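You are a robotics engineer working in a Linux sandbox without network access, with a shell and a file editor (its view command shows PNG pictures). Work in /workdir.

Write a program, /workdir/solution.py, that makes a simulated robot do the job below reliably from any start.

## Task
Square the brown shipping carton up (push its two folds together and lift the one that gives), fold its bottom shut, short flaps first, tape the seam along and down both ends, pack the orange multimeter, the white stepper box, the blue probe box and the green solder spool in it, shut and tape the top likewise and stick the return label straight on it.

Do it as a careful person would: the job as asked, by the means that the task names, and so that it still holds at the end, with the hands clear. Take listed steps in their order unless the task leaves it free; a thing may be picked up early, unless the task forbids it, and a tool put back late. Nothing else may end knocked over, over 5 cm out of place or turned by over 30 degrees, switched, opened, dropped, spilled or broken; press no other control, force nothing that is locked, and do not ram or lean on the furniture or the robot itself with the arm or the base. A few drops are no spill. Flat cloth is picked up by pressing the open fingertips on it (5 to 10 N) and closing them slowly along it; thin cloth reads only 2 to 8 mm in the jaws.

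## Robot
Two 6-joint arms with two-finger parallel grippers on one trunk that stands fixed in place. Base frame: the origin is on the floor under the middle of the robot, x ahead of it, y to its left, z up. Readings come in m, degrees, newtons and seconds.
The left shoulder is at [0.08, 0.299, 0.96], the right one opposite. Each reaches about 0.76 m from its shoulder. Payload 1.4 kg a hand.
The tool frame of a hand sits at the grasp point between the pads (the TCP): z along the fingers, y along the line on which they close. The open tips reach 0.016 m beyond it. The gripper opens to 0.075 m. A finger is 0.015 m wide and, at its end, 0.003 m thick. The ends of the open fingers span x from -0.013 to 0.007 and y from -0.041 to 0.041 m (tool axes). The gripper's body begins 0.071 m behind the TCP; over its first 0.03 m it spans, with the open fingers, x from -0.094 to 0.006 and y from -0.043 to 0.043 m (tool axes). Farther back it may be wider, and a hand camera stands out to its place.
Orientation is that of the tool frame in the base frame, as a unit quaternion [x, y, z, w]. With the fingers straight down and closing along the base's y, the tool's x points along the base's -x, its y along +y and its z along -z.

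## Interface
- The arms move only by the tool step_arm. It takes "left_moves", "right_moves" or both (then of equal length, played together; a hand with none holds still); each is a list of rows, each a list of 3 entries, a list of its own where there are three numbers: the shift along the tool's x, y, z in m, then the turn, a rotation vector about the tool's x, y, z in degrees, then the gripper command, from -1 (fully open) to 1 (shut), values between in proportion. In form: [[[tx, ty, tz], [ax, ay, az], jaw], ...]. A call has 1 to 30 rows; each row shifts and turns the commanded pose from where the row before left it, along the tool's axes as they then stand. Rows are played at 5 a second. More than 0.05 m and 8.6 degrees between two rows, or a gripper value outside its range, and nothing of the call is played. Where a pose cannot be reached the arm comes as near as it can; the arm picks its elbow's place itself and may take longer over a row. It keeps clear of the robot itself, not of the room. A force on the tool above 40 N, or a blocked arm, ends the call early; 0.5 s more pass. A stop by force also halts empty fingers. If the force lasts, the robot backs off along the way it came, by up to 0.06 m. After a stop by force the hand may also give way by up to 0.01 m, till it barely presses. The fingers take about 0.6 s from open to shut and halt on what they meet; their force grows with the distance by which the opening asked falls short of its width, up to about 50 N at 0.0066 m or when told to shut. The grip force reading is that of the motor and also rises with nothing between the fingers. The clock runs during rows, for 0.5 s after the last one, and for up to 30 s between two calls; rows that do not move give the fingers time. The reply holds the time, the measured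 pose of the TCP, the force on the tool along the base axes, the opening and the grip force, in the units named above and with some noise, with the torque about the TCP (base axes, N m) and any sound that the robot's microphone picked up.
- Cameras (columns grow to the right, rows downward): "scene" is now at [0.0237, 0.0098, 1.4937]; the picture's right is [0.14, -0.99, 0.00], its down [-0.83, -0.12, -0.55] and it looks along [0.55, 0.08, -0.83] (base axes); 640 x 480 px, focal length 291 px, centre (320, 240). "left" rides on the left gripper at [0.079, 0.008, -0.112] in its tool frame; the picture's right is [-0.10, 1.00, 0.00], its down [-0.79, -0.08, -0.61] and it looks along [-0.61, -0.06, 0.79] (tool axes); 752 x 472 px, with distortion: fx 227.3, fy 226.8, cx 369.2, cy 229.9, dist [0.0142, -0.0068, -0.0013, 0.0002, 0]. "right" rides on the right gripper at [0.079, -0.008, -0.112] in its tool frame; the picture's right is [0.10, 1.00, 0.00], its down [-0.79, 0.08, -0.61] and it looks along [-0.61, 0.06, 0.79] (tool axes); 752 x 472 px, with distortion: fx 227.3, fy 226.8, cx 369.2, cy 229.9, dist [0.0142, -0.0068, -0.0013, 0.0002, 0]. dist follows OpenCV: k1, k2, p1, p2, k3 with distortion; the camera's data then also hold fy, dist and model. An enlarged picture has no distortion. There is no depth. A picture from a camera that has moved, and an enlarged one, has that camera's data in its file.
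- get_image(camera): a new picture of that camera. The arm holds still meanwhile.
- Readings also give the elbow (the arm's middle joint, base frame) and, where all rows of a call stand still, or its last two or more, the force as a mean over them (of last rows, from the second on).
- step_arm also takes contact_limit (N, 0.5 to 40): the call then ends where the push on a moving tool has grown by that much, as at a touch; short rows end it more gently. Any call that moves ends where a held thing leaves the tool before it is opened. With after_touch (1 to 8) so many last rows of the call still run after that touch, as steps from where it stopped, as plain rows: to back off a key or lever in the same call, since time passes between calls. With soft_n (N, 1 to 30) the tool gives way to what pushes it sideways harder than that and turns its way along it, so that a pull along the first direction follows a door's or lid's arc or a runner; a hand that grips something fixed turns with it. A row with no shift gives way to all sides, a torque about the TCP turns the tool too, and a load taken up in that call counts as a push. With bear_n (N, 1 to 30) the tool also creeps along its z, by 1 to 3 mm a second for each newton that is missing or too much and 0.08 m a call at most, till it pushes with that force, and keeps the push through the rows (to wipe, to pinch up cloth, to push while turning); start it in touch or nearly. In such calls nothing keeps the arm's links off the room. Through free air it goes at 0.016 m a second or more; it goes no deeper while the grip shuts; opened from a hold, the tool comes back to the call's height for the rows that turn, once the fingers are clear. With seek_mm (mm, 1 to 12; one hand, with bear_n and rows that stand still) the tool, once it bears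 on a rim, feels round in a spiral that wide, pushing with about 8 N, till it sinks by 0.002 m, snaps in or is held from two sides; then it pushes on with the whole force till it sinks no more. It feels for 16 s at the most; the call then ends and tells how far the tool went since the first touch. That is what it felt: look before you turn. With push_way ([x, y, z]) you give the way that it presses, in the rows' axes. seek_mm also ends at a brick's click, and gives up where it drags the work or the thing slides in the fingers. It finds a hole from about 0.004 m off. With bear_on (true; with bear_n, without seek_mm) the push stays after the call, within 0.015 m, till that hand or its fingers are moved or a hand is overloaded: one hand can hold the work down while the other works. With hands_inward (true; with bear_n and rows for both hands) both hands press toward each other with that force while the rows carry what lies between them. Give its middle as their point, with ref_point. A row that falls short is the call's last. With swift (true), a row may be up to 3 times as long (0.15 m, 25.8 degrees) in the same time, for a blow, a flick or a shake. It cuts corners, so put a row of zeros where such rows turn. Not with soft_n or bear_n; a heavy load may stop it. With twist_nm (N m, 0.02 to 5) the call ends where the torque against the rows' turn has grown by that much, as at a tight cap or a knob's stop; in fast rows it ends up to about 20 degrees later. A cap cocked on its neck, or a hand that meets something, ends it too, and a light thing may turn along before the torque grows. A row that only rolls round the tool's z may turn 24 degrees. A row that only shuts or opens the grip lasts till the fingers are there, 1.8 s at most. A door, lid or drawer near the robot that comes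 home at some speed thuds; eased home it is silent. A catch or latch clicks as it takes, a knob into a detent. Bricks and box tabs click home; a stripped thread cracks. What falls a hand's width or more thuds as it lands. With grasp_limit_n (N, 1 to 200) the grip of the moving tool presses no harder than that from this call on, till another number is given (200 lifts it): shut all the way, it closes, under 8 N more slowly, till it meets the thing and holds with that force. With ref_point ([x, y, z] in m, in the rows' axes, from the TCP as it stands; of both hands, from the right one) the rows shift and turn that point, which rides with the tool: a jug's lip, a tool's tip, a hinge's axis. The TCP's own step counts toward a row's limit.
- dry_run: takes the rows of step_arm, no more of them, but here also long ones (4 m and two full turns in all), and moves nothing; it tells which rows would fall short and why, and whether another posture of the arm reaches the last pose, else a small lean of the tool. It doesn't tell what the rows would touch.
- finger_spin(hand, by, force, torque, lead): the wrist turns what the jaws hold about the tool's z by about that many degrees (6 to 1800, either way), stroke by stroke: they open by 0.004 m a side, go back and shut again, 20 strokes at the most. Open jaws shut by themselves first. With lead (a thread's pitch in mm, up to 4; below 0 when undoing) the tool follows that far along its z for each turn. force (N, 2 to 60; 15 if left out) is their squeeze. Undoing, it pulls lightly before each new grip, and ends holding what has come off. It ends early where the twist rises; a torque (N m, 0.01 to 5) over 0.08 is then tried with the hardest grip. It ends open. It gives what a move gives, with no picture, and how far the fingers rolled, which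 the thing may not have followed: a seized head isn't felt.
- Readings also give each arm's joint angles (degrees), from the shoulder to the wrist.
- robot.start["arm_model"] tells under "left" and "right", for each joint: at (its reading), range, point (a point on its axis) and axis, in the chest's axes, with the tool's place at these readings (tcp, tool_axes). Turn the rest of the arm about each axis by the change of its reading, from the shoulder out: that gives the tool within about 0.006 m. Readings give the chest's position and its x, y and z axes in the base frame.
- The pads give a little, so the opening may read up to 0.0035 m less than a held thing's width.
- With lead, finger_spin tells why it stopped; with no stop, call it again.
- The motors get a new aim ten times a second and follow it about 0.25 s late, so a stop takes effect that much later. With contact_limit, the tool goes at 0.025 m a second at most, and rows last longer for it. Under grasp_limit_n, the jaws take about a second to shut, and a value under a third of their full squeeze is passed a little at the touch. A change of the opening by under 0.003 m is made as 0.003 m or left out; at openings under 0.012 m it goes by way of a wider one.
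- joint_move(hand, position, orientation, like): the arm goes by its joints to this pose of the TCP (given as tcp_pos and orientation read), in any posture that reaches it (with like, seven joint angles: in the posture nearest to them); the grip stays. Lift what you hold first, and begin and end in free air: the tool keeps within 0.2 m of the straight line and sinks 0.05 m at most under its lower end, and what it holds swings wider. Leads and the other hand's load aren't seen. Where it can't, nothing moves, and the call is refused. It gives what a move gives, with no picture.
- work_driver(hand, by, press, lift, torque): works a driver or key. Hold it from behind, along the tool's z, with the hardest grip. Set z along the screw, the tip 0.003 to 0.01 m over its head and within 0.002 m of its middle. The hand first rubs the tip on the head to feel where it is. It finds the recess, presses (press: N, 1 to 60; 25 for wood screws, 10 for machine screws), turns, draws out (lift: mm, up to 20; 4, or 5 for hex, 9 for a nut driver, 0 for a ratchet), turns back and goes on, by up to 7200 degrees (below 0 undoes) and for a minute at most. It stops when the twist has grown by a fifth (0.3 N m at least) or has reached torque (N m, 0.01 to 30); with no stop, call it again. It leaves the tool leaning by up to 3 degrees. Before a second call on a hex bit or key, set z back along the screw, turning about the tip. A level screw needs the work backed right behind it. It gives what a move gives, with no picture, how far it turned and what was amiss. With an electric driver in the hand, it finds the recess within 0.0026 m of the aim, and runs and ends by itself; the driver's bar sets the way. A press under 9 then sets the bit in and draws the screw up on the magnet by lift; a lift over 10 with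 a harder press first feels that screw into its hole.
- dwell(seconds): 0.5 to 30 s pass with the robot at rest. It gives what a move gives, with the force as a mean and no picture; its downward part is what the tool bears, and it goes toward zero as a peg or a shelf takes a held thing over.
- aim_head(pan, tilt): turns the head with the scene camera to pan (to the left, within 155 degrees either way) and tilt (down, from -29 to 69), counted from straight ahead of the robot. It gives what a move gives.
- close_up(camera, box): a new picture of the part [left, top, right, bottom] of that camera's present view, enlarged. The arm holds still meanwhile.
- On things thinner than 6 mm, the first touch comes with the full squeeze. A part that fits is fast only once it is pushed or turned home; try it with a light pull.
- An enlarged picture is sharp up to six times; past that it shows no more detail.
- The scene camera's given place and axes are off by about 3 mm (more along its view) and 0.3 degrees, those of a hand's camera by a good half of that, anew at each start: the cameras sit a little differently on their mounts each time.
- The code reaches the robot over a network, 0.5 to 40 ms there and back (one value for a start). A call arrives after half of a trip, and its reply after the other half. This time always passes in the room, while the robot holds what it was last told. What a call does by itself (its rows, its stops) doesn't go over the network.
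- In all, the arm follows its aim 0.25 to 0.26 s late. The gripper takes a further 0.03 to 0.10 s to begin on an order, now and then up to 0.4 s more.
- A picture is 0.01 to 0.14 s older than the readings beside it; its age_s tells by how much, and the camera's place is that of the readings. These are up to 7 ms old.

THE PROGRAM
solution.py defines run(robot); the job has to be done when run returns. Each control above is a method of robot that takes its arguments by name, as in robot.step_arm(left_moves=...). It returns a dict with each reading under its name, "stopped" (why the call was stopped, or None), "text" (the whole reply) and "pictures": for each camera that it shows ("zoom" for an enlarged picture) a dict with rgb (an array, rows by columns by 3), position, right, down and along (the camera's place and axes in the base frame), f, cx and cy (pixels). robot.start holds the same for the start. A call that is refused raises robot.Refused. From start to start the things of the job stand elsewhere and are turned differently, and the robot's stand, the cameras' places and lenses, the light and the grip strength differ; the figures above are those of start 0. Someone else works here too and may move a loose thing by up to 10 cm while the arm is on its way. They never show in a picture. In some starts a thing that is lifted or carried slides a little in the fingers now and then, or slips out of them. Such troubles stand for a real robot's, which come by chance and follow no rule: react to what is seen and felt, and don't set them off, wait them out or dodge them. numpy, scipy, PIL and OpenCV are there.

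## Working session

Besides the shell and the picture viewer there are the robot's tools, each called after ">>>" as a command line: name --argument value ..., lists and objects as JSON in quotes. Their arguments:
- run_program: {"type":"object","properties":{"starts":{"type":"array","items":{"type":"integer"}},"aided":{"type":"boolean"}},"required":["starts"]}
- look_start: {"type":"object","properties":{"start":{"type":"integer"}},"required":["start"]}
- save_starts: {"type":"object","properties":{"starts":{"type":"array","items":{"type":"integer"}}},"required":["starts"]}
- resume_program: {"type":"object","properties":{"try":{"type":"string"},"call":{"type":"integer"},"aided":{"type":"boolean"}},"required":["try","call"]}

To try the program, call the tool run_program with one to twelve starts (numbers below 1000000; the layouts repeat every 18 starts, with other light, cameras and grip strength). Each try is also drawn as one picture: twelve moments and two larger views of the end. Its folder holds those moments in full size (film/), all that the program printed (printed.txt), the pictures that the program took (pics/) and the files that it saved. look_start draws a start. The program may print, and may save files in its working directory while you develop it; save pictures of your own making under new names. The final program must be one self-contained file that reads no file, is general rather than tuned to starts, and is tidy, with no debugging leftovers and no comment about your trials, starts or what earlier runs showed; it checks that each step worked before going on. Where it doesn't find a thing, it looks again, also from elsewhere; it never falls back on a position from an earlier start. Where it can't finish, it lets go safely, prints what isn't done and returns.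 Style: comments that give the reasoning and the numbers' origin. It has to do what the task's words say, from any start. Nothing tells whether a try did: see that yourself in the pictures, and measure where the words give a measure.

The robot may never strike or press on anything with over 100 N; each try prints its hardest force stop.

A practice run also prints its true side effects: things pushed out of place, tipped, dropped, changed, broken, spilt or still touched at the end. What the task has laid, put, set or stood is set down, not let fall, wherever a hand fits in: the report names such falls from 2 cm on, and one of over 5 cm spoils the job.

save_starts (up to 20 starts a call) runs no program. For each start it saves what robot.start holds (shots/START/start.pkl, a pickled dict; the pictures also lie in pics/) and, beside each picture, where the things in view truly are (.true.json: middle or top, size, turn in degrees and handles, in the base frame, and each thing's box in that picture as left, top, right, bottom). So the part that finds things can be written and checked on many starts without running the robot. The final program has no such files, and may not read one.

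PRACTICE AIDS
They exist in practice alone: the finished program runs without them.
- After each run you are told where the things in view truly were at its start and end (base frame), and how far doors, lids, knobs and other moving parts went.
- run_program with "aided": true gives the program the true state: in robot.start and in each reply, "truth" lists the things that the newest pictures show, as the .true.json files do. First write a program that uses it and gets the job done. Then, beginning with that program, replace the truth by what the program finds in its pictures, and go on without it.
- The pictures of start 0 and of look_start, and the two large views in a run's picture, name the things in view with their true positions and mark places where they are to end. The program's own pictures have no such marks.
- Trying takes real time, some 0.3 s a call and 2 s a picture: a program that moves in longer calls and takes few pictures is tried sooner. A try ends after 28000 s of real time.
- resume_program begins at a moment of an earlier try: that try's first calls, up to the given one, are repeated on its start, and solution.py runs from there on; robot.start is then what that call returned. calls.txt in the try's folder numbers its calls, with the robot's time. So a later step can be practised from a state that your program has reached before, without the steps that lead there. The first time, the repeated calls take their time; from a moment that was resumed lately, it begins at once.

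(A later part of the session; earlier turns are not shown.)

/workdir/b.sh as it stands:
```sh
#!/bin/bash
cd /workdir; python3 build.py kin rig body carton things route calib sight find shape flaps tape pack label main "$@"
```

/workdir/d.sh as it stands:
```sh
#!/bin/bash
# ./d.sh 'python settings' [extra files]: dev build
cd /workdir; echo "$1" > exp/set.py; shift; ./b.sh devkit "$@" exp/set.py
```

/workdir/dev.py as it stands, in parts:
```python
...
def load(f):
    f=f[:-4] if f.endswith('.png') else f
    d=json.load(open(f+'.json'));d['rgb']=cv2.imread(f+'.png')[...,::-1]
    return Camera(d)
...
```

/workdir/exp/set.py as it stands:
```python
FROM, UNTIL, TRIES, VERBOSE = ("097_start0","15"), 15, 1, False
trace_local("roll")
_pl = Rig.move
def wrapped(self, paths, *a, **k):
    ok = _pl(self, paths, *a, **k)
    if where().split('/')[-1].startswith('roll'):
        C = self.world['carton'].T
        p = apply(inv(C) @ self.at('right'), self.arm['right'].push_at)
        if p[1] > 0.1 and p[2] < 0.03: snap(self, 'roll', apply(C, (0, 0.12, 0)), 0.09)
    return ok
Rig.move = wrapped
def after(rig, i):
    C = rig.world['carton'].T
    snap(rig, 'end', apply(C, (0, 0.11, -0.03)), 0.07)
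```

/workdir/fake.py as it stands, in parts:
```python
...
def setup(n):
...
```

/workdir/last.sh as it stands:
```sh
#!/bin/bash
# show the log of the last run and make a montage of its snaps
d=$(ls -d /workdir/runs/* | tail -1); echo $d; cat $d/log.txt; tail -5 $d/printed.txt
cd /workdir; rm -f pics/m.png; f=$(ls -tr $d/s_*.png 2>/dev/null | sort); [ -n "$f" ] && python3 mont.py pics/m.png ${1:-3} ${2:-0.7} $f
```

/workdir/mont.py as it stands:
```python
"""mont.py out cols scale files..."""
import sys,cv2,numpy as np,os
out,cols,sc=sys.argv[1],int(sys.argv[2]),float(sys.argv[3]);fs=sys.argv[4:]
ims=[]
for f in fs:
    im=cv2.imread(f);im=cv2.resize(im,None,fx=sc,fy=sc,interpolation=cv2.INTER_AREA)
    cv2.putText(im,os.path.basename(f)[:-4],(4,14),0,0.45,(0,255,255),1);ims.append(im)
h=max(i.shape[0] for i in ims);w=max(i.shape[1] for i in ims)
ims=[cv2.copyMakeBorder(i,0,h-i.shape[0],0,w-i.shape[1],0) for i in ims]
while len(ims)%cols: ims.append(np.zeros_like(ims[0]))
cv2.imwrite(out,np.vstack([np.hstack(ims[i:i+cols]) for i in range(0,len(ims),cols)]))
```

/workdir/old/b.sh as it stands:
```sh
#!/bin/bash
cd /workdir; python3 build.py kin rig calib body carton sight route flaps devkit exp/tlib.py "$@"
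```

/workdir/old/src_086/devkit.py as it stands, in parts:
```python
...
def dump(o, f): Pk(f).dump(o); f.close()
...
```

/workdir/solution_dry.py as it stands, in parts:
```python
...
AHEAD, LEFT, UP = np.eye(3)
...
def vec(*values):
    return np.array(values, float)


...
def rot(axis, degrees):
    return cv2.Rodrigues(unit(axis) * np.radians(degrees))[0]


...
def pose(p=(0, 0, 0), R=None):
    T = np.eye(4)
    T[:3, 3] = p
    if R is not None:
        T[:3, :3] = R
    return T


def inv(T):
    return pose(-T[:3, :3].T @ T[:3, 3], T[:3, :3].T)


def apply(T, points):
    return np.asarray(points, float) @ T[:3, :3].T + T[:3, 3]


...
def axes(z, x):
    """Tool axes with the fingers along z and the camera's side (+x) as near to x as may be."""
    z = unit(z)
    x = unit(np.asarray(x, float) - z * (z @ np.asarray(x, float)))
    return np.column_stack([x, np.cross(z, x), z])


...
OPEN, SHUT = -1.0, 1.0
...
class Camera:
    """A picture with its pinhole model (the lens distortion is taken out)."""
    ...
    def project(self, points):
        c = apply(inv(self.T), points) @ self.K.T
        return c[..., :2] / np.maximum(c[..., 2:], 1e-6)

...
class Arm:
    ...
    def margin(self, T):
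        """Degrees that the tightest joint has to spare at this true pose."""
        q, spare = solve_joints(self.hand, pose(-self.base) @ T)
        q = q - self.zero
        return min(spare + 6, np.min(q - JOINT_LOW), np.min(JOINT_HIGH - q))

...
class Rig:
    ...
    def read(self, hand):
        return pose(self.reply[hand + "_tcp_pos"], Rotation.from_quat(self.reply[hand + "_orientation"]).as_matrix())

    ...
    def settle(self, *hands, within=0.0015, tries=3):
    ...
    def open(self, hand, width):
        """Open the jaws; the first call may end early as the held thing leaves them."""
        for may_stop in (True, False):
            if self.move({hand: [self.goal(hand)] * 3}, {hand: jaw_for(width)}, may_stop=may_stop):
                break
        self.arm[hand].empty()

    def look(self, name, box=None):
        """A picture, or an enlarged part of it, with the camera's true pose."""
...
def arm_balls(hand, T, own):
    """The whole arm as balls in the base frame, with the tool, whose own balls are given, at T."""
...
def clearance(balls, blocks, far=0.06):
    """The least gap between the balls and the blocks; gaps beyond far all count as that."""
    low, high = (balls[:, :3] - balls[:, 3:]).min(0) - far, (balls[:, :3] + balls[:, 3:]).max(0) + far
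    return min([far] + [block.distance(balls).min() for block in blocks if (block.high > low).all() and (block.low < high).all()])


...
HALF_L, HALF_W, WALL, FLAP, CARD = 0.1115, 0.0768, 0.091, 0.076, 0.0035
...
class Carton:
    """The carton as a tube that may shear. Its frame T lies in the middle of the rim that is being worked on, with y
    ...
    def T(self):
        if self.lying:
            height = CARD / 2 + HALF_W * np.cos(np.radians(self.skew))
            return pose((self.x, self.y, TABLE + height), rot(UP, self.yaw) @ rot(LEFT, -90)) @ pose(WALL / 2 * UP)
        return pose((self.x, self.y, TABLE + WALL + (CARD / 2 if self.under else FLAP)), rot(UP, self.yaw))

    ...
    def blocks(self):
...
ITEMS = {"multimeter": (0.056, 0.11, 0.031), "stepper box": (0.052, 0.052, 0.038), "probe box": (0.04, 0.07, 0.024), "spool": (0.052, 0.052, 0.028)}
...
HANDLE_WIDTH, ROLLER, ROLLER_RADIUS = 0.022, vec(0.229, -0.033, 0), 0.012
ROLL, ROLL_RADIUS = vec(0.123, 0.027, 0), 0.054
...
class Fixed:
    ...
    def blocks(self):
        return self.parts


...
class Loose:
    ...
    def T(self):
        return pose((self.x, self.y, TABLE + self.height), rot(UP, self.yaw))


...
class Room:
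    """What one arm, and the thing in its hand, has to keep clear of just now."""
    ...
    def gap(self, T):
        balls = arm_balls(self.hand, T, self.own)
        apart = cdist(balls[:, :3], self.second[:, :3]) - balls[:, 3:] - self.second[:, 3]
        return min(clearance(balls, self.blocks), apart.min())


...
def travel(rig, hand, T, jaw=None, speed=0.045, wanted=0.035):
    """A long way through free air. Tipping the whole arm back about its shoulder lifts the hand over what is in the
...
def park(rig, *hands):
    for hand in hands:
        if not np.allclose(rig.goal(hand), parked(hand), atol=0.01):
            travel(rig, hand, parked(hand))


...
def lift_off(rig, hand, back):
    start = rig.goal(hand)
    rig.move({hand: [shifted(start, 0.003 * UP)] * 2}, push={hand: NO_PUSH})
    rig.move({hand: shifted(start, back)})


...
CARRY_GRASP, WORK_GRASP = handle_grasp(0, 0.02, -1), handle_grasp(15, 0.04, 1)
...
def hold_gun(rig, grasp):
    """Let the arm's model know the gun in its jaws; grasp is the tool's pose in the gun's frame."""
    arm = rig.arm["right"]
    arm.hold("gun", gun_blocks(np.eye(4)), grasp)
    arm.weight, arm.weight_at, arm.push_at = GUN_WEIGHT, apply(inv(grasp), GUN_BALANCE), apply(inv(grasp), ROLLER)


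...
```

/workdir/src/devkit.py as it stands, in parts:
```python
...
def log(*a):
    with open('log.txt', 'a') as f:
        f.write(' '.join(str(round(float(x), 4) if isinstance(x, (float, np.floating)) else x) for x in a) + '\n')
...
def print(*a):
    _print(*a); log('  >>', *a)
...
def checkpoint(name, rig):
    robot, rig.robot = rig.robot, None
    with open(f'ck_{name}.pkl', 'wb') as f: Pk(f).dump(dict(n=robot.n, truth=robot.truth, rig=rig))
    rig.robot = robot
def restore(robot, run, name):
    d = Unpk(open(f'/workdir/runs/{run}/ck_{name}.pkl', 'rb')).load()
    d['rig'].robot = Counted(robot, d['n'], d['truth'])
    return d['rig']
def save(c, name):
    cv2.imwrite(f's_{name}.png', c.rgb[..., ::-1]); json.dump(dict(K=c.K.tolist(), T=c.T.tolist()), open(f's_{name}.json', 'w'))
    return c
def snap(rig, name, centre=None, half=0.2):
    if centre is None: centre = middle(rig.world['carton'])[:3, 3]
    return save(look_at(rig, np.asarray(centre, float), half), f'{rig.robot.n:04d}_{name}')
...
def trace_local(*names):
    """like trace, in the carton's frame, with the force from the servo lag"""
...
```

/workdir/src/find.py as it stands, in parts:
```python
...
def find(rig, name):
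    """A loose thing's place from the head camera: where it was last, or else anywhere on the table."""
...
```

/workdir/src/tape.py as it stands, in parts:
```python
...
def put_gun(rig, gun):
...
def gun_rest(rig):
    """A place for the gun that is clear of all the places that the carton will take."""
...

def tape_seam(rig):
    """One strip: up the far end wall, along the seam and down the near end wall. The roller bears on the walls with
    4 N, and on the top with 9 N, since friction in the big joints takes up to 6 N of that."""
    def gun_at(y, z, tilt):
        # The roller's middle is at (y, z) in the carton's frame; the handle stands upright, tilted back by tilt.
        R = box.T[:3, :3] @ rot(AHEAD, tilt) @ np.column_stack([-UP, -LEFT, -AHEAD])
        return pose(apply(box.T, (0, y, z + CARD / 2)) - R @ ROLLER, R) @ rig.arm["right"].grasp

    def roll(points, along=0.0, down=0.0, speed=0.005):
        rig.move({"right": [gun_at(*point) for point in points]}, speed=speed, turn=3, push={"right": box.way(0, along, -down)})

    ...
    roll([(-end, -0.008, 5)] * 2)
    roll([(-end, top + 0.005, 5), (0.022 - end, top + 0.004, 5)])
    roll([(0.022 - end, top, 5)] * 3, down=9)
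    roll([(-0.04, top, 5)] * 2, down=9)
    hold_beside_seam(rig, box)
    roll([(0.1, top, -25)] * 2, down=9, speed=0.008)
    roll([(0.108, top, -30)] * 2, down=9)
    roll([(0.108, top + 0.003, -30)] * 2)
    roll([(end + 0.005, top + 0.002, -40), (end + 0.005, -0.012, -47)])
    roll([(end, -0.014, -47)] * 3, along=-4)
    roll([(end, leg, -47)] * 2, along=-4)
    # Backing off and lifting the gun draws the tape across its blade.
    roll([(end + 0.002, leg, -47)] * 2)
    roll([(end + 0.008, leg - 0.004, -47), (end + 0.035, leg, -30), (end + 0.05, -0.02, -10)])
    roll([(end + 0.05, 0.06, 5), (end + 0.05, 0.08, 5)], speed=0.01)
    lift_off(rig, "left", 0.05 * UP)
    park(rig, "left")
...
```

>>> resume_program --try "097_start0" --call 736 --aided false

```text
start 0: the program ran to its end; ended at 1528 s after 74 calls; force stops 0; side effects: none; picture: runs/099_start0/film.png
truly, at the start (base frame, m): brown shipping carton middle [0.487, 0.125, 0.742], turned -90.0 degrees; orange multimeter middle [0.372, 0.333, 0.755], turned 164.0 degrees; brown shipping carton inside top [0.447, 0.125, 0.818], turned -90.0 degrees; white stepper box middle [0.362, 0.445, 0.759], turned -40.0 degrees; blue probe box middle [0.495, 0.316, 0.752], turned -167.0 degrees; green solder spool middle [0.492, -0.36, 0.754], turned -75.0 degrees; return label middle [0.597, 0.36, 0.815], turned -90.0 degrees; brown shipping carton back bottom flap middle [0.403, -0.025, 0.751], turned to 0.0 degrees (shut 90.0, open 0.0); brown shipping carton left bottom flap middle [0.407, 0.16, 0.748], turned to 0.0 degrees (shut 90.0, open 0.0); brown shipping carton front bottom flap middle [0.403, 0.125, 0.742], turned to 0.0 degrees (shut 90.0, open 0.0); brown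 shipping carton back wall middle [0.487, -0.025, 0.751], turned to 178.0 degrees (shut 90.0, open 0.0); brown shipping carton left wall middle [0.487, 0.16, 0.748], turned to 2.0 degrees (shut 90.0, open 0.0); brown shipping carton left top flap middle [0.567, 0.16, 0.748], turned to 0.0 degrees (shut 90.0, open 0.0); brown shipping carton back top flap middle [0.571, -0.025, 0.751], turned to 0.0 degrees (shut 90.0, open 0.0); white sleeve middle [0.399, 0.586, 0.762], turned 90.0 degrees; label feeder middle [0.623, 0.36, 0.777], turned -90.0 degrees
truly, at the end (base frame, m): brown shipping carton middle [0.492, 0.029, 0.787], turned -37.0 degrees; return label middle [0.597, 0.36, 0.815], turned -90.0 degrees; white sleeve middle [0.399, 0.586, 0.762], turned 90.0 degrees; white sleeve middle [0.399, 0.612, 0.762], turned 90.0 degrees; white sleeve middle [0.399, 0.638, 0.762], turned 90.0 degrees; white sleeve middle [0.399, 0.664, 0.762], turned 90.0 degrees; digit tube middle [0.457, -0.565, 0.778], turned -104.0 degrees; digit tube middle [0.457, -0.519, 0.778], turned -82.0 degrees; digit tube middle [0.457, -0.611, 0.778], turned -65.0 degrees; ball castor middle [0.444, 0.625, 0.765], turned -90.0 degrees; red thumb nut middle [0.358, 0.734, 0.746], turned -90.0 degrees; digit tube middle [0.509, -0.565, 0.778], turned -78.0 degrees; digit tube middle [0.509, -0.519, 0.778], turned -95.0 degrees; digit tube middle [0.509, -0.611, 0.778], turned -118.0 degrees; tube rack middle [0.483, -0.565, 0.748], turned -90.0 degrees; red thumb nut middle [0.409, 0.734, 0.746], turned -90.0 degrees
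truly, parts that move: brown shipping carton back bottom flap turns from 90 (shut) to 0 (open) degrees: 0 at the start, 0 to 90 on the way, 90 at the end; brown shipping carton left bottom flap turns from 90 (shut) to 0 (open) degrees: 0 at the start, 0 to 89.7 on the way, 89.7 at the end; brown shipping carton front bottom flap turns from 90 (shut) to 0 (open) degrees: 0 at the start, 0 to 90 on the way, 90 at the end; brown shipping carton back wall turns from 90 (shut) to 0 (open) degrees: 178 at the start, 92.5 to 178 on the way, 92.5 at the end; brown shipping carton left wall turns from 90 (shut) to 0 (open) degrees: 2 at the start, 2 to 87.5 on the way, 87.5 at the end; brown shipping carton left top flap turns from 90 (shut) to 0 (open) degrees: 0 at the start, 0 to 90 on the way, 90 at the end; brown shipping carton back top flap turns from 90 (shut) to 0 (open) degrees: 0 at the start, 0 to 90.3 on the way, 90.1 at the end; brown shipping carton right top flap turns from 90 (shut) to 0 (open) degrees: 88.5 at the start, 88.5 to 90 on the way, 90 at the end
```

```bash
cd /workdir && ./last.sh 3 0.6 | cut -c1-150 | sed 's/tape_seam://g' | head -40
```

```text
/workdir/runs/099_start0
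== 15 tape the top [call 736 t 1383]
  NOTE 764 1783/roll:1772 heard: rip
    1783 [764] r: at[  -1. -123.  -42.] miss[-1.  1. -3.] F[  6. -14.  -4.] lag[ 1.9 -3.5  0.9 -0.3 -4.9  5.4]
  NOTE 765 1784/roll:1772 heard: rip
    1784 [765] r: at[  -1. -122.  -11.] miss[-1.  1. -5.] F[  1.  -6. -10.] lag[ 1.8 -3.7 -1.3  2.5 -5.1  5.4]
    1785 [766] r: at[   0. -125.  -10.] miss[ 0. -2. -4.] F[ -0.  -1. -10.] lag[ 0.4 -3.9 -2.  -2.4 -1.   0.4]
    1786 [767] r: at[ -1. -99.  13.] miss[-1.  3. -2.] F[  6. -11.  -2.] lag[ 0.4 -4.   0.9 -6.9  0.   0.9]
  NOTE 768 1787/roll:1772 heard: rip
    1787 [768] r: at[   2. -100.    8.] miss[ 2.  1. -4.] F[ 2. -7.  9.] lag[ 0.4  1.3  2.3  1.7  2.1 -2.7]
  NOTE 769 1788/roll:1772 heard: rip, rip
    1788 [769] r: at[ -1. -52.   8.] miss[ -1. -12.  -3.] F[ 4. -7.  4.] lag[ 0.7 -0.5  2.1  1.8  0.8 -0.7]
  NOTE 778 1790/roll:1772 heard: rip, rip, rip, rip
    1790 [779] r: at[-5. 87. 10.] miss[ -5. -13.  -2.] F[-4. -3.  6.] lag[ 0.6  2.2  1.4  4.9 -1.1  2.5]
  NOTE 780 1791/roll:1772 heard: rip
    1791 [780] r: at[-6. 97. 10.] miss[ -6. -11.  -2.] F[ 0. -3.  8.] lag[ 0.7  2.2  2.4  3.6 -1.3  3. ]
    1792 [781] r: at[ -5. 100.  16.] miss[-5. -8.  1.] F[ -1.  -2. -10.] lag[ 0.3 -3.2 -2.2 -3.9 -0.2 -1.2]
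    1793 [783] r: at[  1. 131. -11.] miss[ 1.  3. -1.] F[ 1. -1. -0.] lag[ 0.6  0.3  0.4 -6.   2.3 -3.4]
    1794 [785] r: at[  0. 122. -11.] miss[ 0. -1.  1.] F[2. 6. 0.] lag[-1.7 -0.2  0.6 -3.1  4.  -6.6]
    1795 [787] r: at[  0. 122. -38.] miss[ 0. -1.  1.] F[-1.  7.  2.] lag[-1.7  0.5  0.5 -3.   4.4 -6.4]
    1797 [789] r: at[ -2. 124. -40.] miss[-2. -2. -1.] F[-4. -4. -1.] lag[ 0.4  0.  -1.8 -3.7  1.6 -1.7]
    1798 [791] r: at[ -1. 174. -18.] miss[-1.  1. -0.] F[ -1.   2. -12.] lag[-0.5 -2.8 -2.7 -3.3 -0.7  0. ]
  NOTE 793 1799/roll:1772 heard: snap
    1799 [793] r: at[  3. 175.  85.] miss[3. 2. 4.] F[ 1.  2. -9.] lag[-0.4 -2.7 -2.9 -2.5 -0.6  0.6]
     (0.449 -0.032 53.4) sk2.0 f90 n90 | 
== end [call 810 t 1528]
```

View /workdir/pics/m.png

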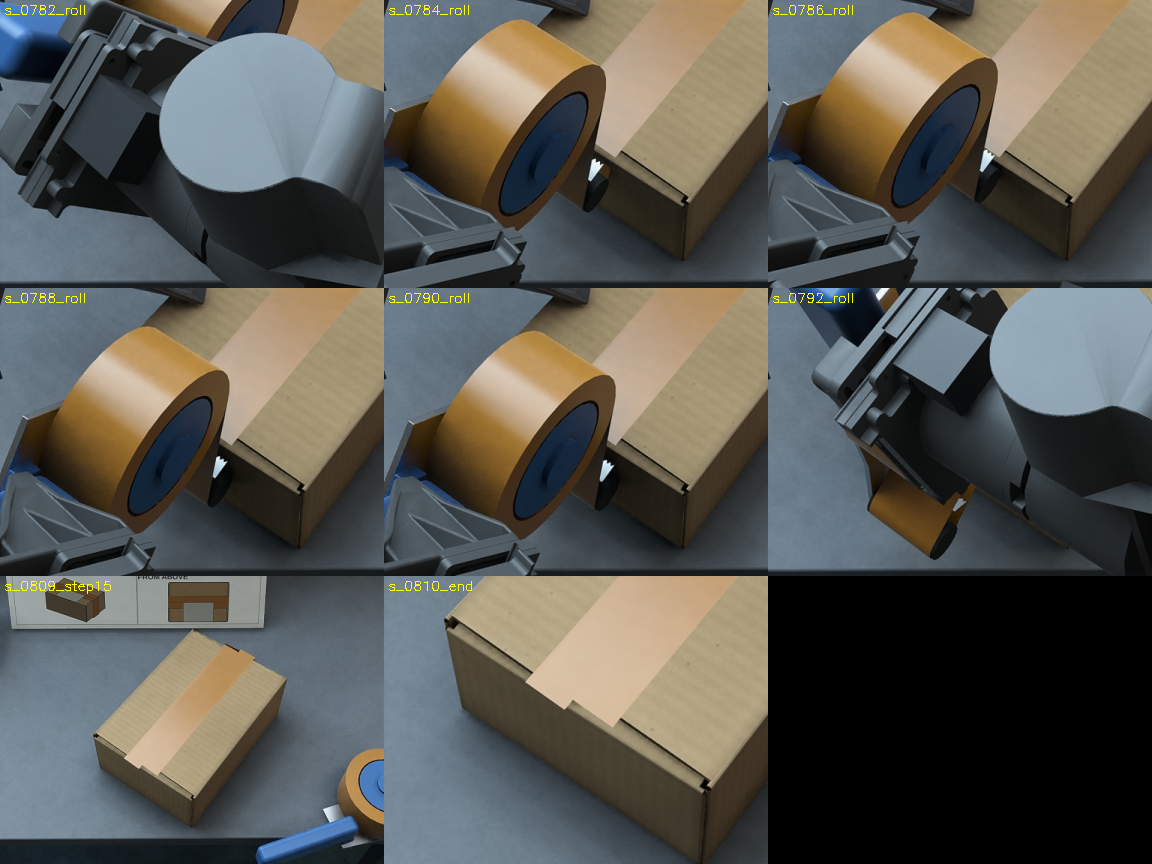

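```bash
cd /workdir && ls runs/080_start0 | head -30 | tr '\n' ' '; echo; for r in 047 060 080 093; do echo "--- $r"; grep -h "rip\|snap" runs/${r}_start0/log.txt | cut -c1-130 | tail -9; done; ls *.py dev* exp* 2>/dev/null | tr '\n' ' '
```

```text
calls.txt ck_astride.pkl ck_down.pkl film film.png log.txt pics printed.txt s_824.json s_824.png s_831.json s_831.png s_844.json s_844.png s_851.json s_851.png solution.py 
--- 047
  NOTE call 380 heard: rip
  NOTE call 381 heard: rip
  NOTE call 385 heard: rip
  NOTE call 387 heard: rip, rip
  NOTE call 394 heard: rip, rip, rip, rip
--- 060
  NOTE call 343 heard: rip
  NOTE call 344 heard: rip
  NOTE call 356 heard: snap
--- 080
gripped [806] r: p[ 0.3787 -0.344   0.7648] miss[-0.   0.7 -1.2] F[ 0.58 -2.6   5.68] w0.0217
  NOTE call 826 heard: rip, snap, rip, rip ([47.2, 14.1, 0.0, 134.1, -21.9, 97.1, 8.3], [4.9, 27.0, 0.0, 101.6, -17.3, 41.0, -10.3
  NOTE call 829 heard: rip ([47.2, 14.1, 0.0, 134.1, -21.9, 97.1, 8.3], [7.0, 19.3, 0.0, 98.3, -7.3, 42.7, -9.3])
  NOTE call 830 heard: rip, rip ([47.2, 14.1, 0.0, 134.1, -21.9, 97.1, 8.3], [7.0, 19.5, 0.0, 99.2, -9.2, 42.9, -8.5])
  NOTE call 842 heard: rip, rip, rip, rip ([16.5, 39.9, 0.0, 99.7, 10.6, 36.5, 11.3], [13.3, 10.3, 0.0, 111.2, -14.3, 49.6, -6.6])
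  NOTE call 846 heard: rip ([16.4, 39.9, 0.0, 99.8, 10.4, 36.4, 11.3], [61.0, -7.1, 0.0, 133.9, -25.1, 102.7, -22.1])
  NOTE call 849 heard: rip ([16.4, 39.9, 0.0, 99.9, 10.3, 36.3, 11.4], [82.1, 11.5, 0.0, 134.7, -44.0, 127.3, -37.4])
  NOTE call 850 heard: rip, snap, rip ([16.4, 39.9, 0.0, 99.9, 10.2, 36.3, 11.4], [81.1, 11.5, 0.0, 135.6, -45.5, 126.6, -38.4])
--- 093
  NOTE 353 tape_seam:1793/roll:1782 heard: rip
  NOTE 354 tape_seam:1794/roll:1782 heard: rip
  NOTE 357 tape_seam:1797/roll:1782 heard: rip
  NOTE 358 tape_seam:1798/roll:1782 heard: rip, rip
  NOTE 367 tape_seam:1800/roll:1782 heard: rip, rip, rip, rip
  NOTE 369 tape_seam:1801/roll:1782 heard: rip
  NOTE 376 tape_seam:1809/roll:1782 heard: snap
boxfit.py build.py dev.py dev.py fake.py fitm.py fitm2.py handview.py kin_test.py lay.py match.py mont.py pd.py pfit.py sfm.py solution.py solution_dry.py stiff.py t1.py t10.py t11.py t12.py t13.py t14.py t15.py t16.py t17.py t18.py t19.py t2.py t20.py t21.py t22.py t3.py t4.py t5.py t6.py t7.py t8.py t9.py tf1.py tf2.py tm1.py tm2.py tm3.py tm4.py tm5.py tp1.py truthtab.py tt2.py world.py  exp: boxlib.py boxlib2.py e1.py e10.py e11.py e12.py e13.py e14.py e15.py e16.py e17.py e18.py e19.py e2.py e20.py e21.py e22.py e23.py e24.py e25.py e26.py e27.py e28.py e29.py e3.py e30.py e31.py e32.py e33.py e34.py e35.py e36.py e37.py e37_ok.py e38.py e39.py e4.py e40.py e41.py e42.py e43.py e44.py e45.py e46.py e47.py e5.py e6.py e7.py e8.py e9.py flib.py flib2.py flib3.py gunlib.py lb.py pk.py set.py sqlib.py tlib.py tn.py tp.py 
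```

```bash
cd /workdir && cat exp/tp.py | cut -c1-220 | head -70; python3 - <<'E'
import cv2,json,numpy as np
exec(open('solution_dry.py').read())
def cam(n):
    j=json.load(open(n+'.json'));c=Camera.__new__(Camera);c.K=np.array(j['K']);c.T=np.array(j['T']);c.rgb=cv2.imread(n+'.png');return c
box=Carton(0.448,-0.033,53.7,2.0,under=90,far=90,near=90,left=90,right=90)
out=[]
for n,p,t in (('0784',(1,131,-11),-47),('0786',(0,122,-11),-47),('0788',(0,122,-38),-47)):
    c=cam(f'runs/099_start0/s_{n}_roll');im=np.clip(c.rgb*1.8,0,255).astype(np.uint8)
    R=box.T[:3,:3]@rot(AHEAD,t)@np.column_stack([-UP,-LEFT,-AHEAD]);G=pose(apply(box.T,np.array(p)/1000)-R@ROLLER,R)
    a=np.radians(np.arange(0,361,10));circ=np.column_stack([np.cos(a),np.sin(a),0*a])
    for ctr,r,z in ((ROLLER,ROLLER_RADIUS,0.026),(ROLL,ROLL_RADIUS,0.025)):
        cv2.polylines(im,[np.int32(c.project(apply(G,ctr+r*circ+z*UP)))],True,(0,255,0),1)
    w=[(x,HALF_L+0.00175,z) for x,z in((-0.0785,0),(-0.026,0),(-0.026,-0.091),(-0.0785,-0.091))]
    cv2.polylines(im,[np.int32(c.project(apply(box.T,w)))],True,(0,0,255),1)
    out.append(im[60:460,170:560])
cv2.imwrite('pics/m.png',np.hstack(out))
E
```

```text
Z=vec(0,0,0)
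A=grasp(0,0.02,-1);B=grasp(15,0.04,1)
def fetch(g):
    G=pose((0.4297,-0.288,0.771),rot(UP,10))
    take(g,G,A,4.0)
    G2=pose((0.36,-0.38,0.771),rot(UP,62))
    g.move({'right':raised(G2@A,0.06)},speed=0.02);put(g,G2,A)
    take(g,G2,B,4.0);g.move({'right':raised(G2@B,0.2)})
def astride(g,box):
    P=lambda z:leaning(box.T,apply(box.T,(0,0.06,z+0.002)),50)
    g.arm['left'].push_at=TIP
    log('astride margin',g.arm['left'].margin(P(0.1)),g.arm['left'].margin(P(0)))
    g.swing('left',P(0.10));g.reach({'left':P(0.065)},{'left':OPEN})
    for z,F,w in ((0.04,2,0.075),(0.02,6,0.065),(0.005,9,0.055),(0.002,12,0.05)):
        g.move({'left':[P(z)]*2},{'left':jaw_for(w)},speed=0.008,push={'left':-F*UP})
    show(g,'astride',['left']);tlog(g)
R_=0.012
def tools(g,box):
    d=box.way(y=1);g.arm['right'].push_at=apply(inv(B),ROLLER)
    T=lambda y,z,psi:gun_at(apply(box.T,(0,y,z+0.002)),d,psi)@B
    def rep(n,half=None):
        r=apply(inv(box.T)@g.at('right')@inv(B),ROLLER);log(n,f'[{g.robot.n}] roller',r,'miss',((r-apply(inv(box.T)@g.goal('right')@inv(B),ROLLER))*1000).round(),'felt',(box.T[:3,:3].T@felt(g,'right')).round(1),'margin',
        if half: pic(g,apply(box.T,r),half)
    return T,rep,lambda y,z:{'right':d*y+UP*z}
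def first_end(g,box):
    T,rep,F=tools(g,box);y0=-HALF_L-R_;p=5
    g.move({'right':T(y0-0.03,0.06,p)},speed=0.02)
    g.move({'right':T(y0-0.03,-0.035,p)},speed=0.01)
    g.reach({'right':T(y0-0.008,-0.045,p)});rep('before',0.12)
    g.move({'right':[T(y0,-0.045,p)]*4},speed=0.004,push=F(4,0));rep('on wall')
    g.move({'right':[T(y0,-0.008,p)]*2},speed=0.005);rep('up')
    g.move({'right':[T(y0,-0.008,p)]*2},speed=0.005,push=F(0,0))
    g.move({'right':[T(y0,R_+0.003,p),T(y0+0.022,R_+0.002,p)]},speed=0.005)
    g.move({'right':[T(y0+0.022,R_-0.002,p)]*3},speed=0.005,push=F(0,-4));rep('on top')
    g.move({'right':[T(-0.04,R_-0.002,p)]*2},speed=0.005);rep('laid',0.14);tlog(g)
def side_hold(g,box):
    L=g.goal('left');g.move({'left':[shifted(L,0.003*UP)]*2},push={'left':Z});g.move({'left':shifted(L,box.way(0,0.03,0.04))})
    R=box.T[:3,:3]@axes(-rot(UP,37)@vec(np.sin(np.radians(57)),0,np.cos(np.radians(57))),-UP)@rot(UP,-70)
    H=lambda z:pose(apply(box.T,(0.058,0.03,z+0.002))-R@TIP,R)
    log('hold margin',g.arm['left'].margin(H(0)))
    g.move({'left':H(0.04)},{'left':SHUT});g.reach({'left':H(0.012)});g.move({'left':[H(0.002)]*3},speed=0.005,push={'left':-12*UP});show(g,'side',['left']);tlog(g)
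```

View /workdir/pics/m.png

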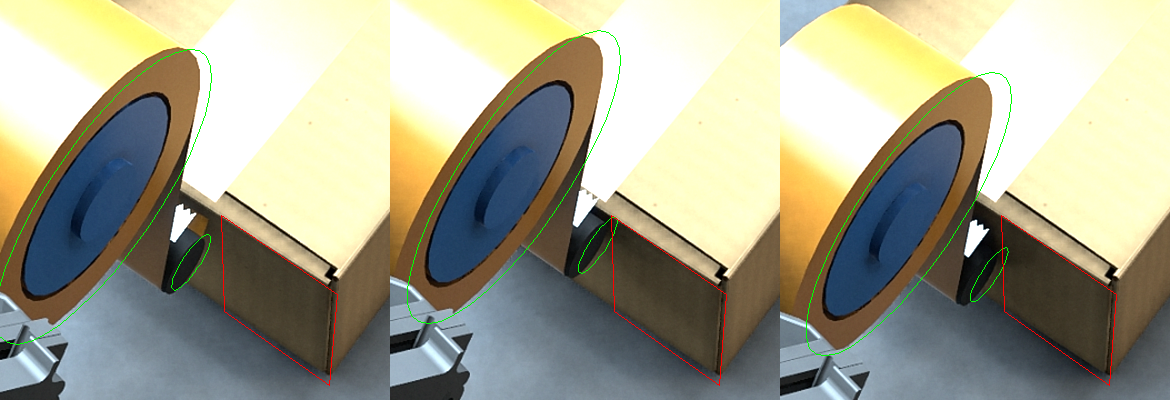

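```bash
cd /workdir && grep -n "def last_end" -A14 runs/080_start0/solution.py | cut -c1-200; grep -v NOTE runs/080_start0/log.txt | cut -c1-170 | tail -14
```

```text
on top [829] roller [ 0.0038 -0.1017  0.0143] miss [ 4. -0.  2.] felt [-0.5 -0.2 -4.5] margin 41
laid [830] roller [ 0.0031 -0.0494  0.0151] miss [ 3. -9.  3.] felt [ 0.   0.5 -4. ] margin 47
 832 ([0.484, 0.029, 0.787], -37.0, 90) kw=93 ktf=90 rtf=90 rw=87 kbf=90 ltf=90 ftf=90 lbf=90 fbf=90 lw=87
hold margin 35.3513
side [840] l: p[0.449  0.0462 0.8399] miss[-3.3  1.  -5.6] F[ 3.4 -0.4 13.3] w0.0
 841 ([0.484, 0.029, 0.787], -37.0, 90) kw=93 ktf=90 rtf=90 rw=87 kbf=90 ltf=90 ftf=90 lbf=90 fbf=90 lw=87
end [843] roller [0.0046 0.0935 0.0157] miss [ 5. -7.  4.] felt [-1.   0.9 -3.8] margin 41
 845 ([0.484, 0.029, 0.787], -37.0, 90) kw=93 ktf=90 rtf=90 rw=87 kbf=90 ltf=90 ftf=90 lbf=90 fbf=90 lw=87
edge [846] roller [0.0042 0.0999 0.0156] miss [ 4. -8.  4.] felt [-1.1  1.1 -3.9] margin 41
round [848] roller [ 0.0006  0.1293 -0.0151] miss [ 1.  1. -5.] felt [-1.4  0.9  1.9] margin 40
wall [849] roller [ 0.0021  0.1243 -0.0151] miss [ 2.  1. -3.] felt [-1.1 -3.4  0.7] margin 39
down [850] roller [ 0.0045  0.1251 -0.0514] miss [ 5.  2. -3.] felt [-2.1 -2.8  1.3] margin 34
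 852 ([0.484, 0.029, 0.787], -37.0, 90) kw=93 ktf=90 rtf=90 rw=87 kbf=90 ltf=90 ftf=90 lbf=90 fbf=90 lw=87
CHECKPOINT down call 852 t 1114.4
```

```bash
cd /workdir && grep -n "rep('end'" -B3 -A12 runs/080_start0/solution.py | cut -c1-210 | tail -22; grep -n "def gun_at" -A5 runs/080_start0/solution.py | cut -c1-200; python3 mont.py pics/m.png 2 0.8 runs/080_start0/s_851.png runs/080_start0/s_824.png
```

```text
984-
985-def second_end(g,box):
986-    T,rep,F=tools(g,box);y1=HALF_L+R_
987:    g.move({'right':[T(0.10,R_-0.002,-25)]*2},speed=0.008,turn=3);rep('end',0.16);tlog(g)
988-    g.move({'right':[T(0.108,R_-0.002,-30)]*2},speed=0.005,turn=3);rep('edge')
989-    g.move({'right':[T(0.108,R_+0.001,-30)]*2},speed=0.005,push=F(0,0))
990-    g.move({'right':[T(y1+0.005,R_,-40),T(y1+0.005,-0.012,-47)]},speed=0.005,turn=3);rep('round')
991-    g.move({'right':[T(y1,-0.014,-47)]*3},speed=0.005,push=F(-4,0));rep('wall')
992-    g.move({'right':[T(y1,-0.05,-47)]*2},speed=0.005);rep('down',0.12);tlog(g)
993-def trial(robot):
994-    g,st=resume(robot,'079_start0','creased');box=Carton(**st['box'])
995-    G2=pose((0.36,-0.38,0.771),rot(UP,62))
996-    take(g,G2,B,4.0);g.move({'right':raised(G2@B,0.2)})
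997-    astride(g,box);keep(g,'astride',st,box)
998-    first_end(g,box);side_hold(g,box);second_end(g,box);keep(g,'down',st,box)
919:def gun_at(p,d,psi):
920-    s,c=np.sin(np.radians(psi)),np.cos(np.radians(psi))
921-    u=-UP*c+d*s;v=-d*c-UP*s;R=np.column_stack([u,v,np.cross(u,v)])
922-    return pose(p-R@ROLLER,R)
923-def raised(T,h): return pose((0,0,h))@T
924-def take(g,G,gr,W):
```

View /workdir/pics/m.png

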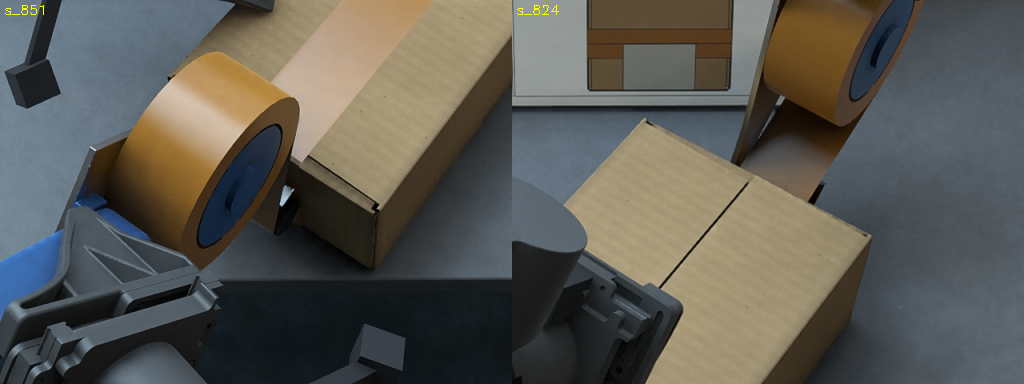

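```bash
cd /workdir && cat > /tmp/x.py <<'E'
def run(robot):
    rig = restore(robot, "097_start0", "15")
    gun = find(rig, "gun"); log(gun)
    head = apply(gun.T, (0.21, -0.01, 0.0))
    snap(rig, 'head', head, 0.09)
    for k, (turn, lean) in enumerate(((0, 0), (180, 0), (90, 0), (-90, 0))):
        # camera straight above the head
        R = rot(UP, gun.yaw + turn) @ axes(-UP, AHEAD) @ rot(LEFT, 20)
        T = pose(head + 0.2 * UP - R @ vec(0.079, 0, -0.112), R)
        log(k, rig.arm['right'].margin(T), Room(rig, 'right').gap(T))
        if rig.arm['right'].margin(T) > 0 and Room(rig, 'right').gap(T) > 0.008:
            travel(rig, 'right', T, OPEN); rig.settle('right')
            c = rig.look('right'); u, v = c.project(head); u = np.clip(u, 110, 640); v = np.clip(v, 70, 400)
            save(rig.look('right', (u - 110, v - 69, u + 110, v + 69)), f'hand{k}')
    pickle.dump(gun.T, open('gunT.pkl', 'wb'))
E
./d.sh "$(cat /tmp/x.py)"
```

```text
(no output)
```

>>> resume_program --try "097_start0" --call 736 --aided false

```text
start 0: the program ran to its end; ended at 1412 s after 19 calls; force stops 0; side effects: none; picture: runs/100_start0/film.png
truly, at the start (base frame, m): brown shipping carton middle [0.487, 0.125, 0.742], turned -90.0 degrees; orange multimeter middle [0.372, 0.333, 0.755], turned 164.0 degrees; brown shipping carton inside top [0.447, 0.125, 0.818], turned -90.0 degrees; white stepper box middle [0.362, 0.445, 0.759], turned -40.0 degrees; blue probe box middle [0.495, 0.316, 0.752], turned -167.0 degrees; green solder spool middle [0.492, -0.36, 0.754], turned -75.0 degrees; return label middle [0.597, 0.36, 0.815], turned -90.0 degrees; brown shipping carton back bottom flap middle [0.403, -0.025, 0.751], turned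 to 0.0 degrees (shut 90.0, open 0.0); brown shipping carton left bottom flap middle [0.407, 0.16, 0.748], turned to 0.0 degrees (shut 90.0, open 0.0); brown shipping carton front bottom flap middle [0.403, 0.125, 0.742], turned to 0.0 degrees (shut 90.0, open 0.0); brown shipping carton back wall middle [0.487, -0.025, 0.751], turned to 178.0 degrees (shut 90.0, open 0.0); brown shipping carton left wall middle [0.487, 0.16, 0.748], turned to 2.0 degrees (shut 90.0, open 0.0); brown shipping carton left top flap middle [0.567, 0.16, 0.748], turned to 0.0 degrees (shut 90.0, open 0.0); brown shipping carton back top flap middle [0.571, -0.025, 0.751], turned to 0.0 degrees (shut 90.0, open 0.0); white sleeve middle [0.399, 0.586, 0.762], turned 90.0 degrees; label feeder middle [0.623, 0.36, 0.777], turned -90.0 degrees
truly, at the end (base frame, m): brown shipping carton middle [0.492, 0.028, 0.787], turned -37.0 degrees; orange multimeter middle [0.437, 0.018, 0.762], turned -126.0 degrees; blue probe box middle [0.52, -0.04, 0.759], turned 53.0 degrees; return label middle [0.597, 0.36, 0.815], turned -90.0 degrees; blue tape gun middle [0.327, -0.256, 0.769], turned -72.0 degrees; digit tube middle [0.457, -0.519, 0.778], turned -82.0 degrees; digit tube middle [0.509, -0.519, 0.778], turned -95.0 degrees; digit tube middle [0.457, -0.565, 0.778], turned -104.0 degrees; tube rack middle [0.483, -0.565, 0.748], turned -90.0 degrees; digit tube middle [0.509, -0.565, 0.778], turned -78.0 degrees; digit tube middle [0.457, -0.611, 0.778], turned -65.0 degrees; brown shipping carton back wall middle [0.405, -0.098, 0.787], turned to 92.5 degrees (shut 90.0, open 0.0); digit tube middle [0.509, -0.611, 0.778], turned -118.0 degrees; brown shipping carton back top flap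 middle [0.419, -0.078, 0.862], turned to 40.4 degrees (shut 90.0, open 0.0); brown shipping carton right wall middle [0.538, -0.102, 0.787], turned to 87.5 degrees (shut 90.0, open 0.0); brown shipping carton right top flap middle [0.506, -0.08, 0.83], turned to 88.5 degrees (shut 90.0, open 0.0)
truly, parts that move: brown shipping carton back bottom flap turns from 90 (shut) to 0 (open) degrees: 0 at the start, 0 to 90 on the way, 90 at the end; brown shipping carton left bottom flap turns from 90 (shut) to 0 (open) degrees: 0 at the start, 0 to 0 on the way, 0 at the end; brown shipping carton front bottom flap turns from 90 (shut) to 0 (open) degrees: 0 at the start, 0 to 0 on the way, 0 at the end; brown shipping carton back wall turns from 90 (shut) to 0 (open) degrees: 178 at the start, 92.5 to 178 on the way, 92.5 at the end; brown shipping carton left wall turns from 90 (shut) to 0 (open) degrees: 2 at the start, 2 to 2 on the way, 2 at the end; brown shipping carton left top flap turns from 90 (shut) to 0 (open) degrees: 0 at the start, 0 to 0 on the way, 0 at the end; brown shipping carton back top flap turns from 90 (shut) to 0 (open) degrees: 0 at the start, 0 to 40.4 on the way, 40.4 at the end; brown shipping carton right top flap turns from 90 (shut) to 0 (open) degrees: 88.5 at the start, 88.5 to 88.5 on the way, 88.5 at the end
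```

```bash
cd /workdir && cat runs/100_start0/log.txt; cat > tg1.py <<'E'
import cv2,json,numpy as np,pickle,glob
exec(open('solution_dry.py').read())
def cam(n):
    j=json.load(open(n+'.json'));c=Camera.__new__(Camera);c.K=np.array(j['K']);c.T=np.array(j['T']);c.rgb=cv2.imread(n+'.png');return c
if __name__=='__main__':
    G=pickle.load(open('runs/100_start0/gunT.pkl','rb'));out=[]
    for f in sorted(glob.glob('runs/100_start0/s_*.png'))[:3]:
        c=cam(f[:-4]);xs=np.arange(0.15,0.27,0.00028);ys=np.arange(0.05,-0.07,-0.00028)
        P=np.dstack([*np.meshgrid(xs,ys),np.full((len(ys),len(xs)),0.025)]);uv=c.project(apply(G,P)).astype(np.float32)
        im=cv2.remap(np.clip(255*(c.rgb/255)**0.6,0,255).astype(np.uint8),uv[...,0],uv[...,1],cv2.INTER_CUBIC)
        px=lambda x,y:(int((x-0.15)/0.00028),int((0.05-y)/0.00028))
        for x in np.arange(0.16,0.27,0.02):
            for y in np.arange(-0.06,0.05,0.02): cv2.drawMarker(im,px(x,y),(0,0,255),0,5)
        cv2.circle(im,px(*ROLLER[:2]),int(ROLLER_RADIUS/0.00028),(0,255,0),1);cv2.circle(im,px(*ROLL[:2]),int(ROLL_RADIUS/0.00028),(0,255,0),1)
        print(f,apply(inv(G),c.T[:3,3]).round(3));out.append(im)
    cv2.imwrite('pics/m.png',np.hstack(out))
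E
python3 tg1.py
```

```text
Gun(x=np.float64(0.2827133571267434), y=np.float64(-0.17574534149872764), yaw=np.float64(-71.54880127366475))
0 22.1235 0.02
1 25.5729 0.02
2 -7.029 0.0141
3 19.0388 0.02
runs/100_start0/s_0738_head.png [-0.247 -0.186  0.733]
runs/100_start0/s_hand0.png [ 0.209 -0.002  0.201]
runs/100_start0/s_hand1.png [ 0.212 -0.017  0.201]
```

View /workdir/pics/m.png

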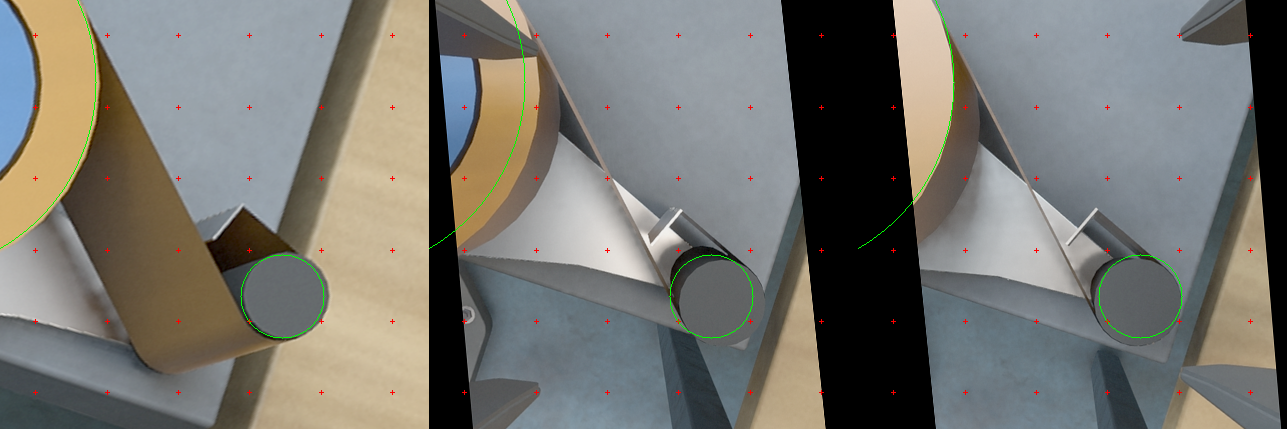

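```bash
cd /workdir && cat > tg2.py <<'E'
from fake import *
for place in ((0.445,-0.03),(0.47,-0.03)):
  for yaw in (55,48,40):
    g=setup(18); g.place=place; box=Carton(*place,yaw,under=90,far=90,near=90,left=90,right=90); g.world['carton']=box
    for k in ('gun',*ITEMS): g.world.pop(k)
    hold_gun(g,WORK_GRASP); g.w['right']=0.022
    def gun_at(y,z,tilt):
        R=box.T[:3,:3]@rot(AHEAD,tilt)@np.column_stack([-UP,-LEFT,-AHEAD]);return pose(apply(box.T,(0,y,z+CARD/2))-R@ROLLER,R)@WORK_GRASP
    r=Room(g,'right');end=HALF_L+ROLLER_RADIUS;o=[]
    for t in (-47,-55,-60,-65,-70):
        P=[gun_at(end,-0.041,t),gun_at(end+0.008,-0.045,t)]
        o.append(f"{t}: J{min(g.arm['right'].margin(T) for T in P):.0f} trunk{1000*min(clearance(arm_balls('right',T,r.own),g.world['trunk'].blocks()) for T in P):.0f}")
    print(place,yaw,' | '.join(o),'| first wall J%.0f'%min(g.arm['right'].margin(gun_at(-end-0.02,z,5)) for z in(-0.041,0.05)))
E
python3 tg2.py; grep -n "trunk\|plate" NOTES* notes* 2>/dev/null | head
```

```text
(0.445, -0.03) 55 -47: J37 trunk20 | -55: J30 trunk5 | -60: J25 trunk-10 | -65: J20 trunk-27 | -70: J15 trunk-41 | first wall J39
(0.445, -0.03) 48 -47: J42 trunk20 | -55: J37 trunk6 | -60: J33 trunk-10 | -65: J28 trunk-21 | -70: J24 trunk-33 | first wall J44
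(0.445, -0.03) 40 -47: J38 trunk20 | -55: J34 trunk19 | -60: J32 trunk9 | -65: J30 trunk-6 | -70: J28 trunk-20 | first wall J52
(0.47, -0.03) 55 -47: J36 trunk20 | -55: J29 trunk11 | -60: J24 trunk-5 | -65: J20 trunk-18 | -70: J15 trunk-33 | first wall J38
(0.47, -0.03) 48 -47: J42 trunk20 | -55: J36 trunk20 | -60: J32 trunk7 | -65: J28 trunk-10 | -70: J23 trunk-23 | first wall J44
(0.47, -0.03) 40 -47: J41 trunk20 | -55: J37 trunk20 | -60: J35 trunk20 | -65: J33 trunk2 | -70: J31 trunk-18 | first wall J51
```

```bash
cd /workdir && python3 - <<'E'
s=open('src/tape.py').read()
s=s[s.index('def tape_seam'):s.index('    roll([(end + 0.005, top + 0.002, -40)')]
s=s.replace("(0, y, z + CARD / 2)","(X[0], y, z + CARD / 2)")
s+='''    checkpoint('edge', rig); log('edge call', rig.robot.n)
    for k, (x, t, F) in enumerate(((0, -55, 4), (0.05, -47, 7), (-0.05, -47, 4))):
        X[0] = x; log('test', x, t, F)
        roll([(end + 0.005, top + 0.002, -40), (end + 0.005, -0.012, t)] if k == 0 else [(end + 0.03, 0.03, t), (end + 0.008, -0.012, t)])
        roll([(end, -0.014, t)] * 3, along=-F)
        roll([(end, leg, t)] * 2, along=-F)
        roll([(end + 0.002, leg, t)] * 2)
        roll([(end + 0.008, leg - 0.004, t), (end + 0.035, leg, -30), (end + 0.05, -0.02, -10)])
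        roll([(end + 0.05, 0.06, 5), (end + 0.05, 0.08, 5)], speed=0.01)
    X[0] = 0
    lift_off(rig, "left", 0.05 * UP)
    park(rig, "left")
    put_gun(rig, gun_rest(rig))
    snap(rig, 'end', apply(box.T, (0, 0.11, -0.03)), 0.07)
    snap(rig, 'leaflet', apply(rig.world['leaflet'].T, (0.05, 0, 0.1)), 0.14)
X = [0]
FROM, UNTIL, TRIES, SNAPS = ("097_start0","15"), 15, 1, False
trace_local("roll")
'''
open('/tmp/x.py','w').write(s)
E
./d.sh "$(cat /tmp/x.py)"
```

```text
(no output)
```

>>> resume_program --try "097_start0" --call 736 --aided false

```text
start 0: the program ran to its end; ended at 1573 s after 81 calls; force stops 0; side effects: none; picture: runs/101_start0/film.png
truly, at the start (base frame, m): brown shipping carton middle [0.487, 0.125, 0.742], turned -90.0 degrees; orange multimeter middle [0.372, 0.333, 0.755], turned 164.0 degrees; brown shipping carton inside top [0.447, 0.125, 0.818], turned -90.0 degrees; white stepper box middle [0.362, 0.445, 0.759], turned -40.0 degrees; blue probe box middle [0.495, 0.316, 0.752], turned -167.0 degrees; green solder spool middle [0.492, -0.36, 0.754], turned -75.0 degrees; return label middle [0.597, 0.36, 0.815], turned -90.0 degrees; brown shipping carton back bottom flap middle [0.403, -0.025, 0.751], turned to 0.0 degrees (shut 90.0, open 0.0); brown shipping carton left bottom flap middle [0.407, 0.16, 0.748], turned to 0.0 degrees (shut 90.0, open 0.0); brown shipping carton front bottom flap middle [0.403, 0.125, 0.742], turned to 0.0 degrees (shut 90.0, open 0.0); brown shipping carton back wall middle [0.487, -0.025, 0.751], turned to 178.0 degrees (shut 90.0, open 0.0); brown shipping carton left wall middle [0.487, 0.16, 0.748], turned to 2.0 degrees (shut 90.0, open 0.0); brown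 shipping carton left top flap middle [0.567, 0.16, 0.748], turned to 0.0 degrees (shut 90.0, open 0.0); brown shipping carton back top flap middle [0.571, -0.025, 0.751], turned to 0.0 degrees (shut 90.0, open 0.0); white sleeve middle [0.399, 0.586, 0.762], turned 90.0 degrees; label feeder middle [0.623, 0.36, 0.777], turned -90.0 degrees
truly, at the end (base frame, m): brown shipping carton middle [0.492, 0.028, 0.787], turned -37.0 degrees; return label middle [0.597, 0.36, 0.815], turned -90.0 degrees; white sleeve middle [0.399, 0.586, 0.762], turned 90.0 degrees; white sleeve middle [0.399, 0.612, 0.762], turned 90.0 degrees; white sleeve middle [0.399, 0.638, 0.762], turned 90.0 degrees; digit tube middle [0.457, -0.565, 0.778], turned -104.0 degrees; digit tube middle [0.457, -0.519, 0.778], turned -82.0 degrees; white sleeve middle [0.399, 0.664, 0.762], turned 90.0 degrees; digit tube middle [0.457, -0.611, 0.778], turned -65.0 degrees; ball castor middle [0.444, 0.625, 0.765], turned -90.0 degrees; red thumb nut middle [0.358, 0.734, 0.746], turned -90.0 degrees; digit tube middle [0.509, -0.565, 0.778], turned -78.0 degrees; digit tube middle [0.509, -0.519, 0.778], turned -95.0 degrees; digit tube middle [0.509, -0.611, 0.778], turned -118.0 degrees; tube rack middle [0.483, -0.565, 0.748], turned -90.0 degrees; red thumb nut middle [0.409, 0.734, 0.746], turned -90.0 degrees
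truly, parts that move: brown shipping carton back bottom flap turns from 90 (shut) to 0 (open) degrees: 0 at the start, 0 to 90 on the way, 90 at the end; brown shipping carton left bottom flap turns from 90 (shut) to 0 (open) degrees: 0 at the start, 0 to 0 on the way, 0 at the end; brown shipping carton front bottom flap turns from 90 (shut) to 0 (open) degrees: 0 at the start, 0 to 90 on the way, 90 at the end; brown shipping carton back wall turns from 90 (shut) to 0 (open) degrees: 178 at the start, 92.5 to 178 on the way, 92.5 at the end; brown shipping carton left wall turns from 90 (shut) to 0 (open) degrees: 2 at the start, 2 to 87.5 on the way, 87.5 at the end; brown shipping carton left top flap turns from 90 (shut) to 0 (open) degrees: 0 at the start, 0 to 90 on the way, 89.9 at the end; brown shipping carton back top flap turns from 90 (shut) to 0 (open) degrees: 0 at the start, 0 to 90.3 on the way, 89.8 at the end; brown shipping carton right top flap turns from 90 (shut) to 0 (open) degrees: 88.5 at the start, 88.5 to 90 on the way, 89.9 at the end
```

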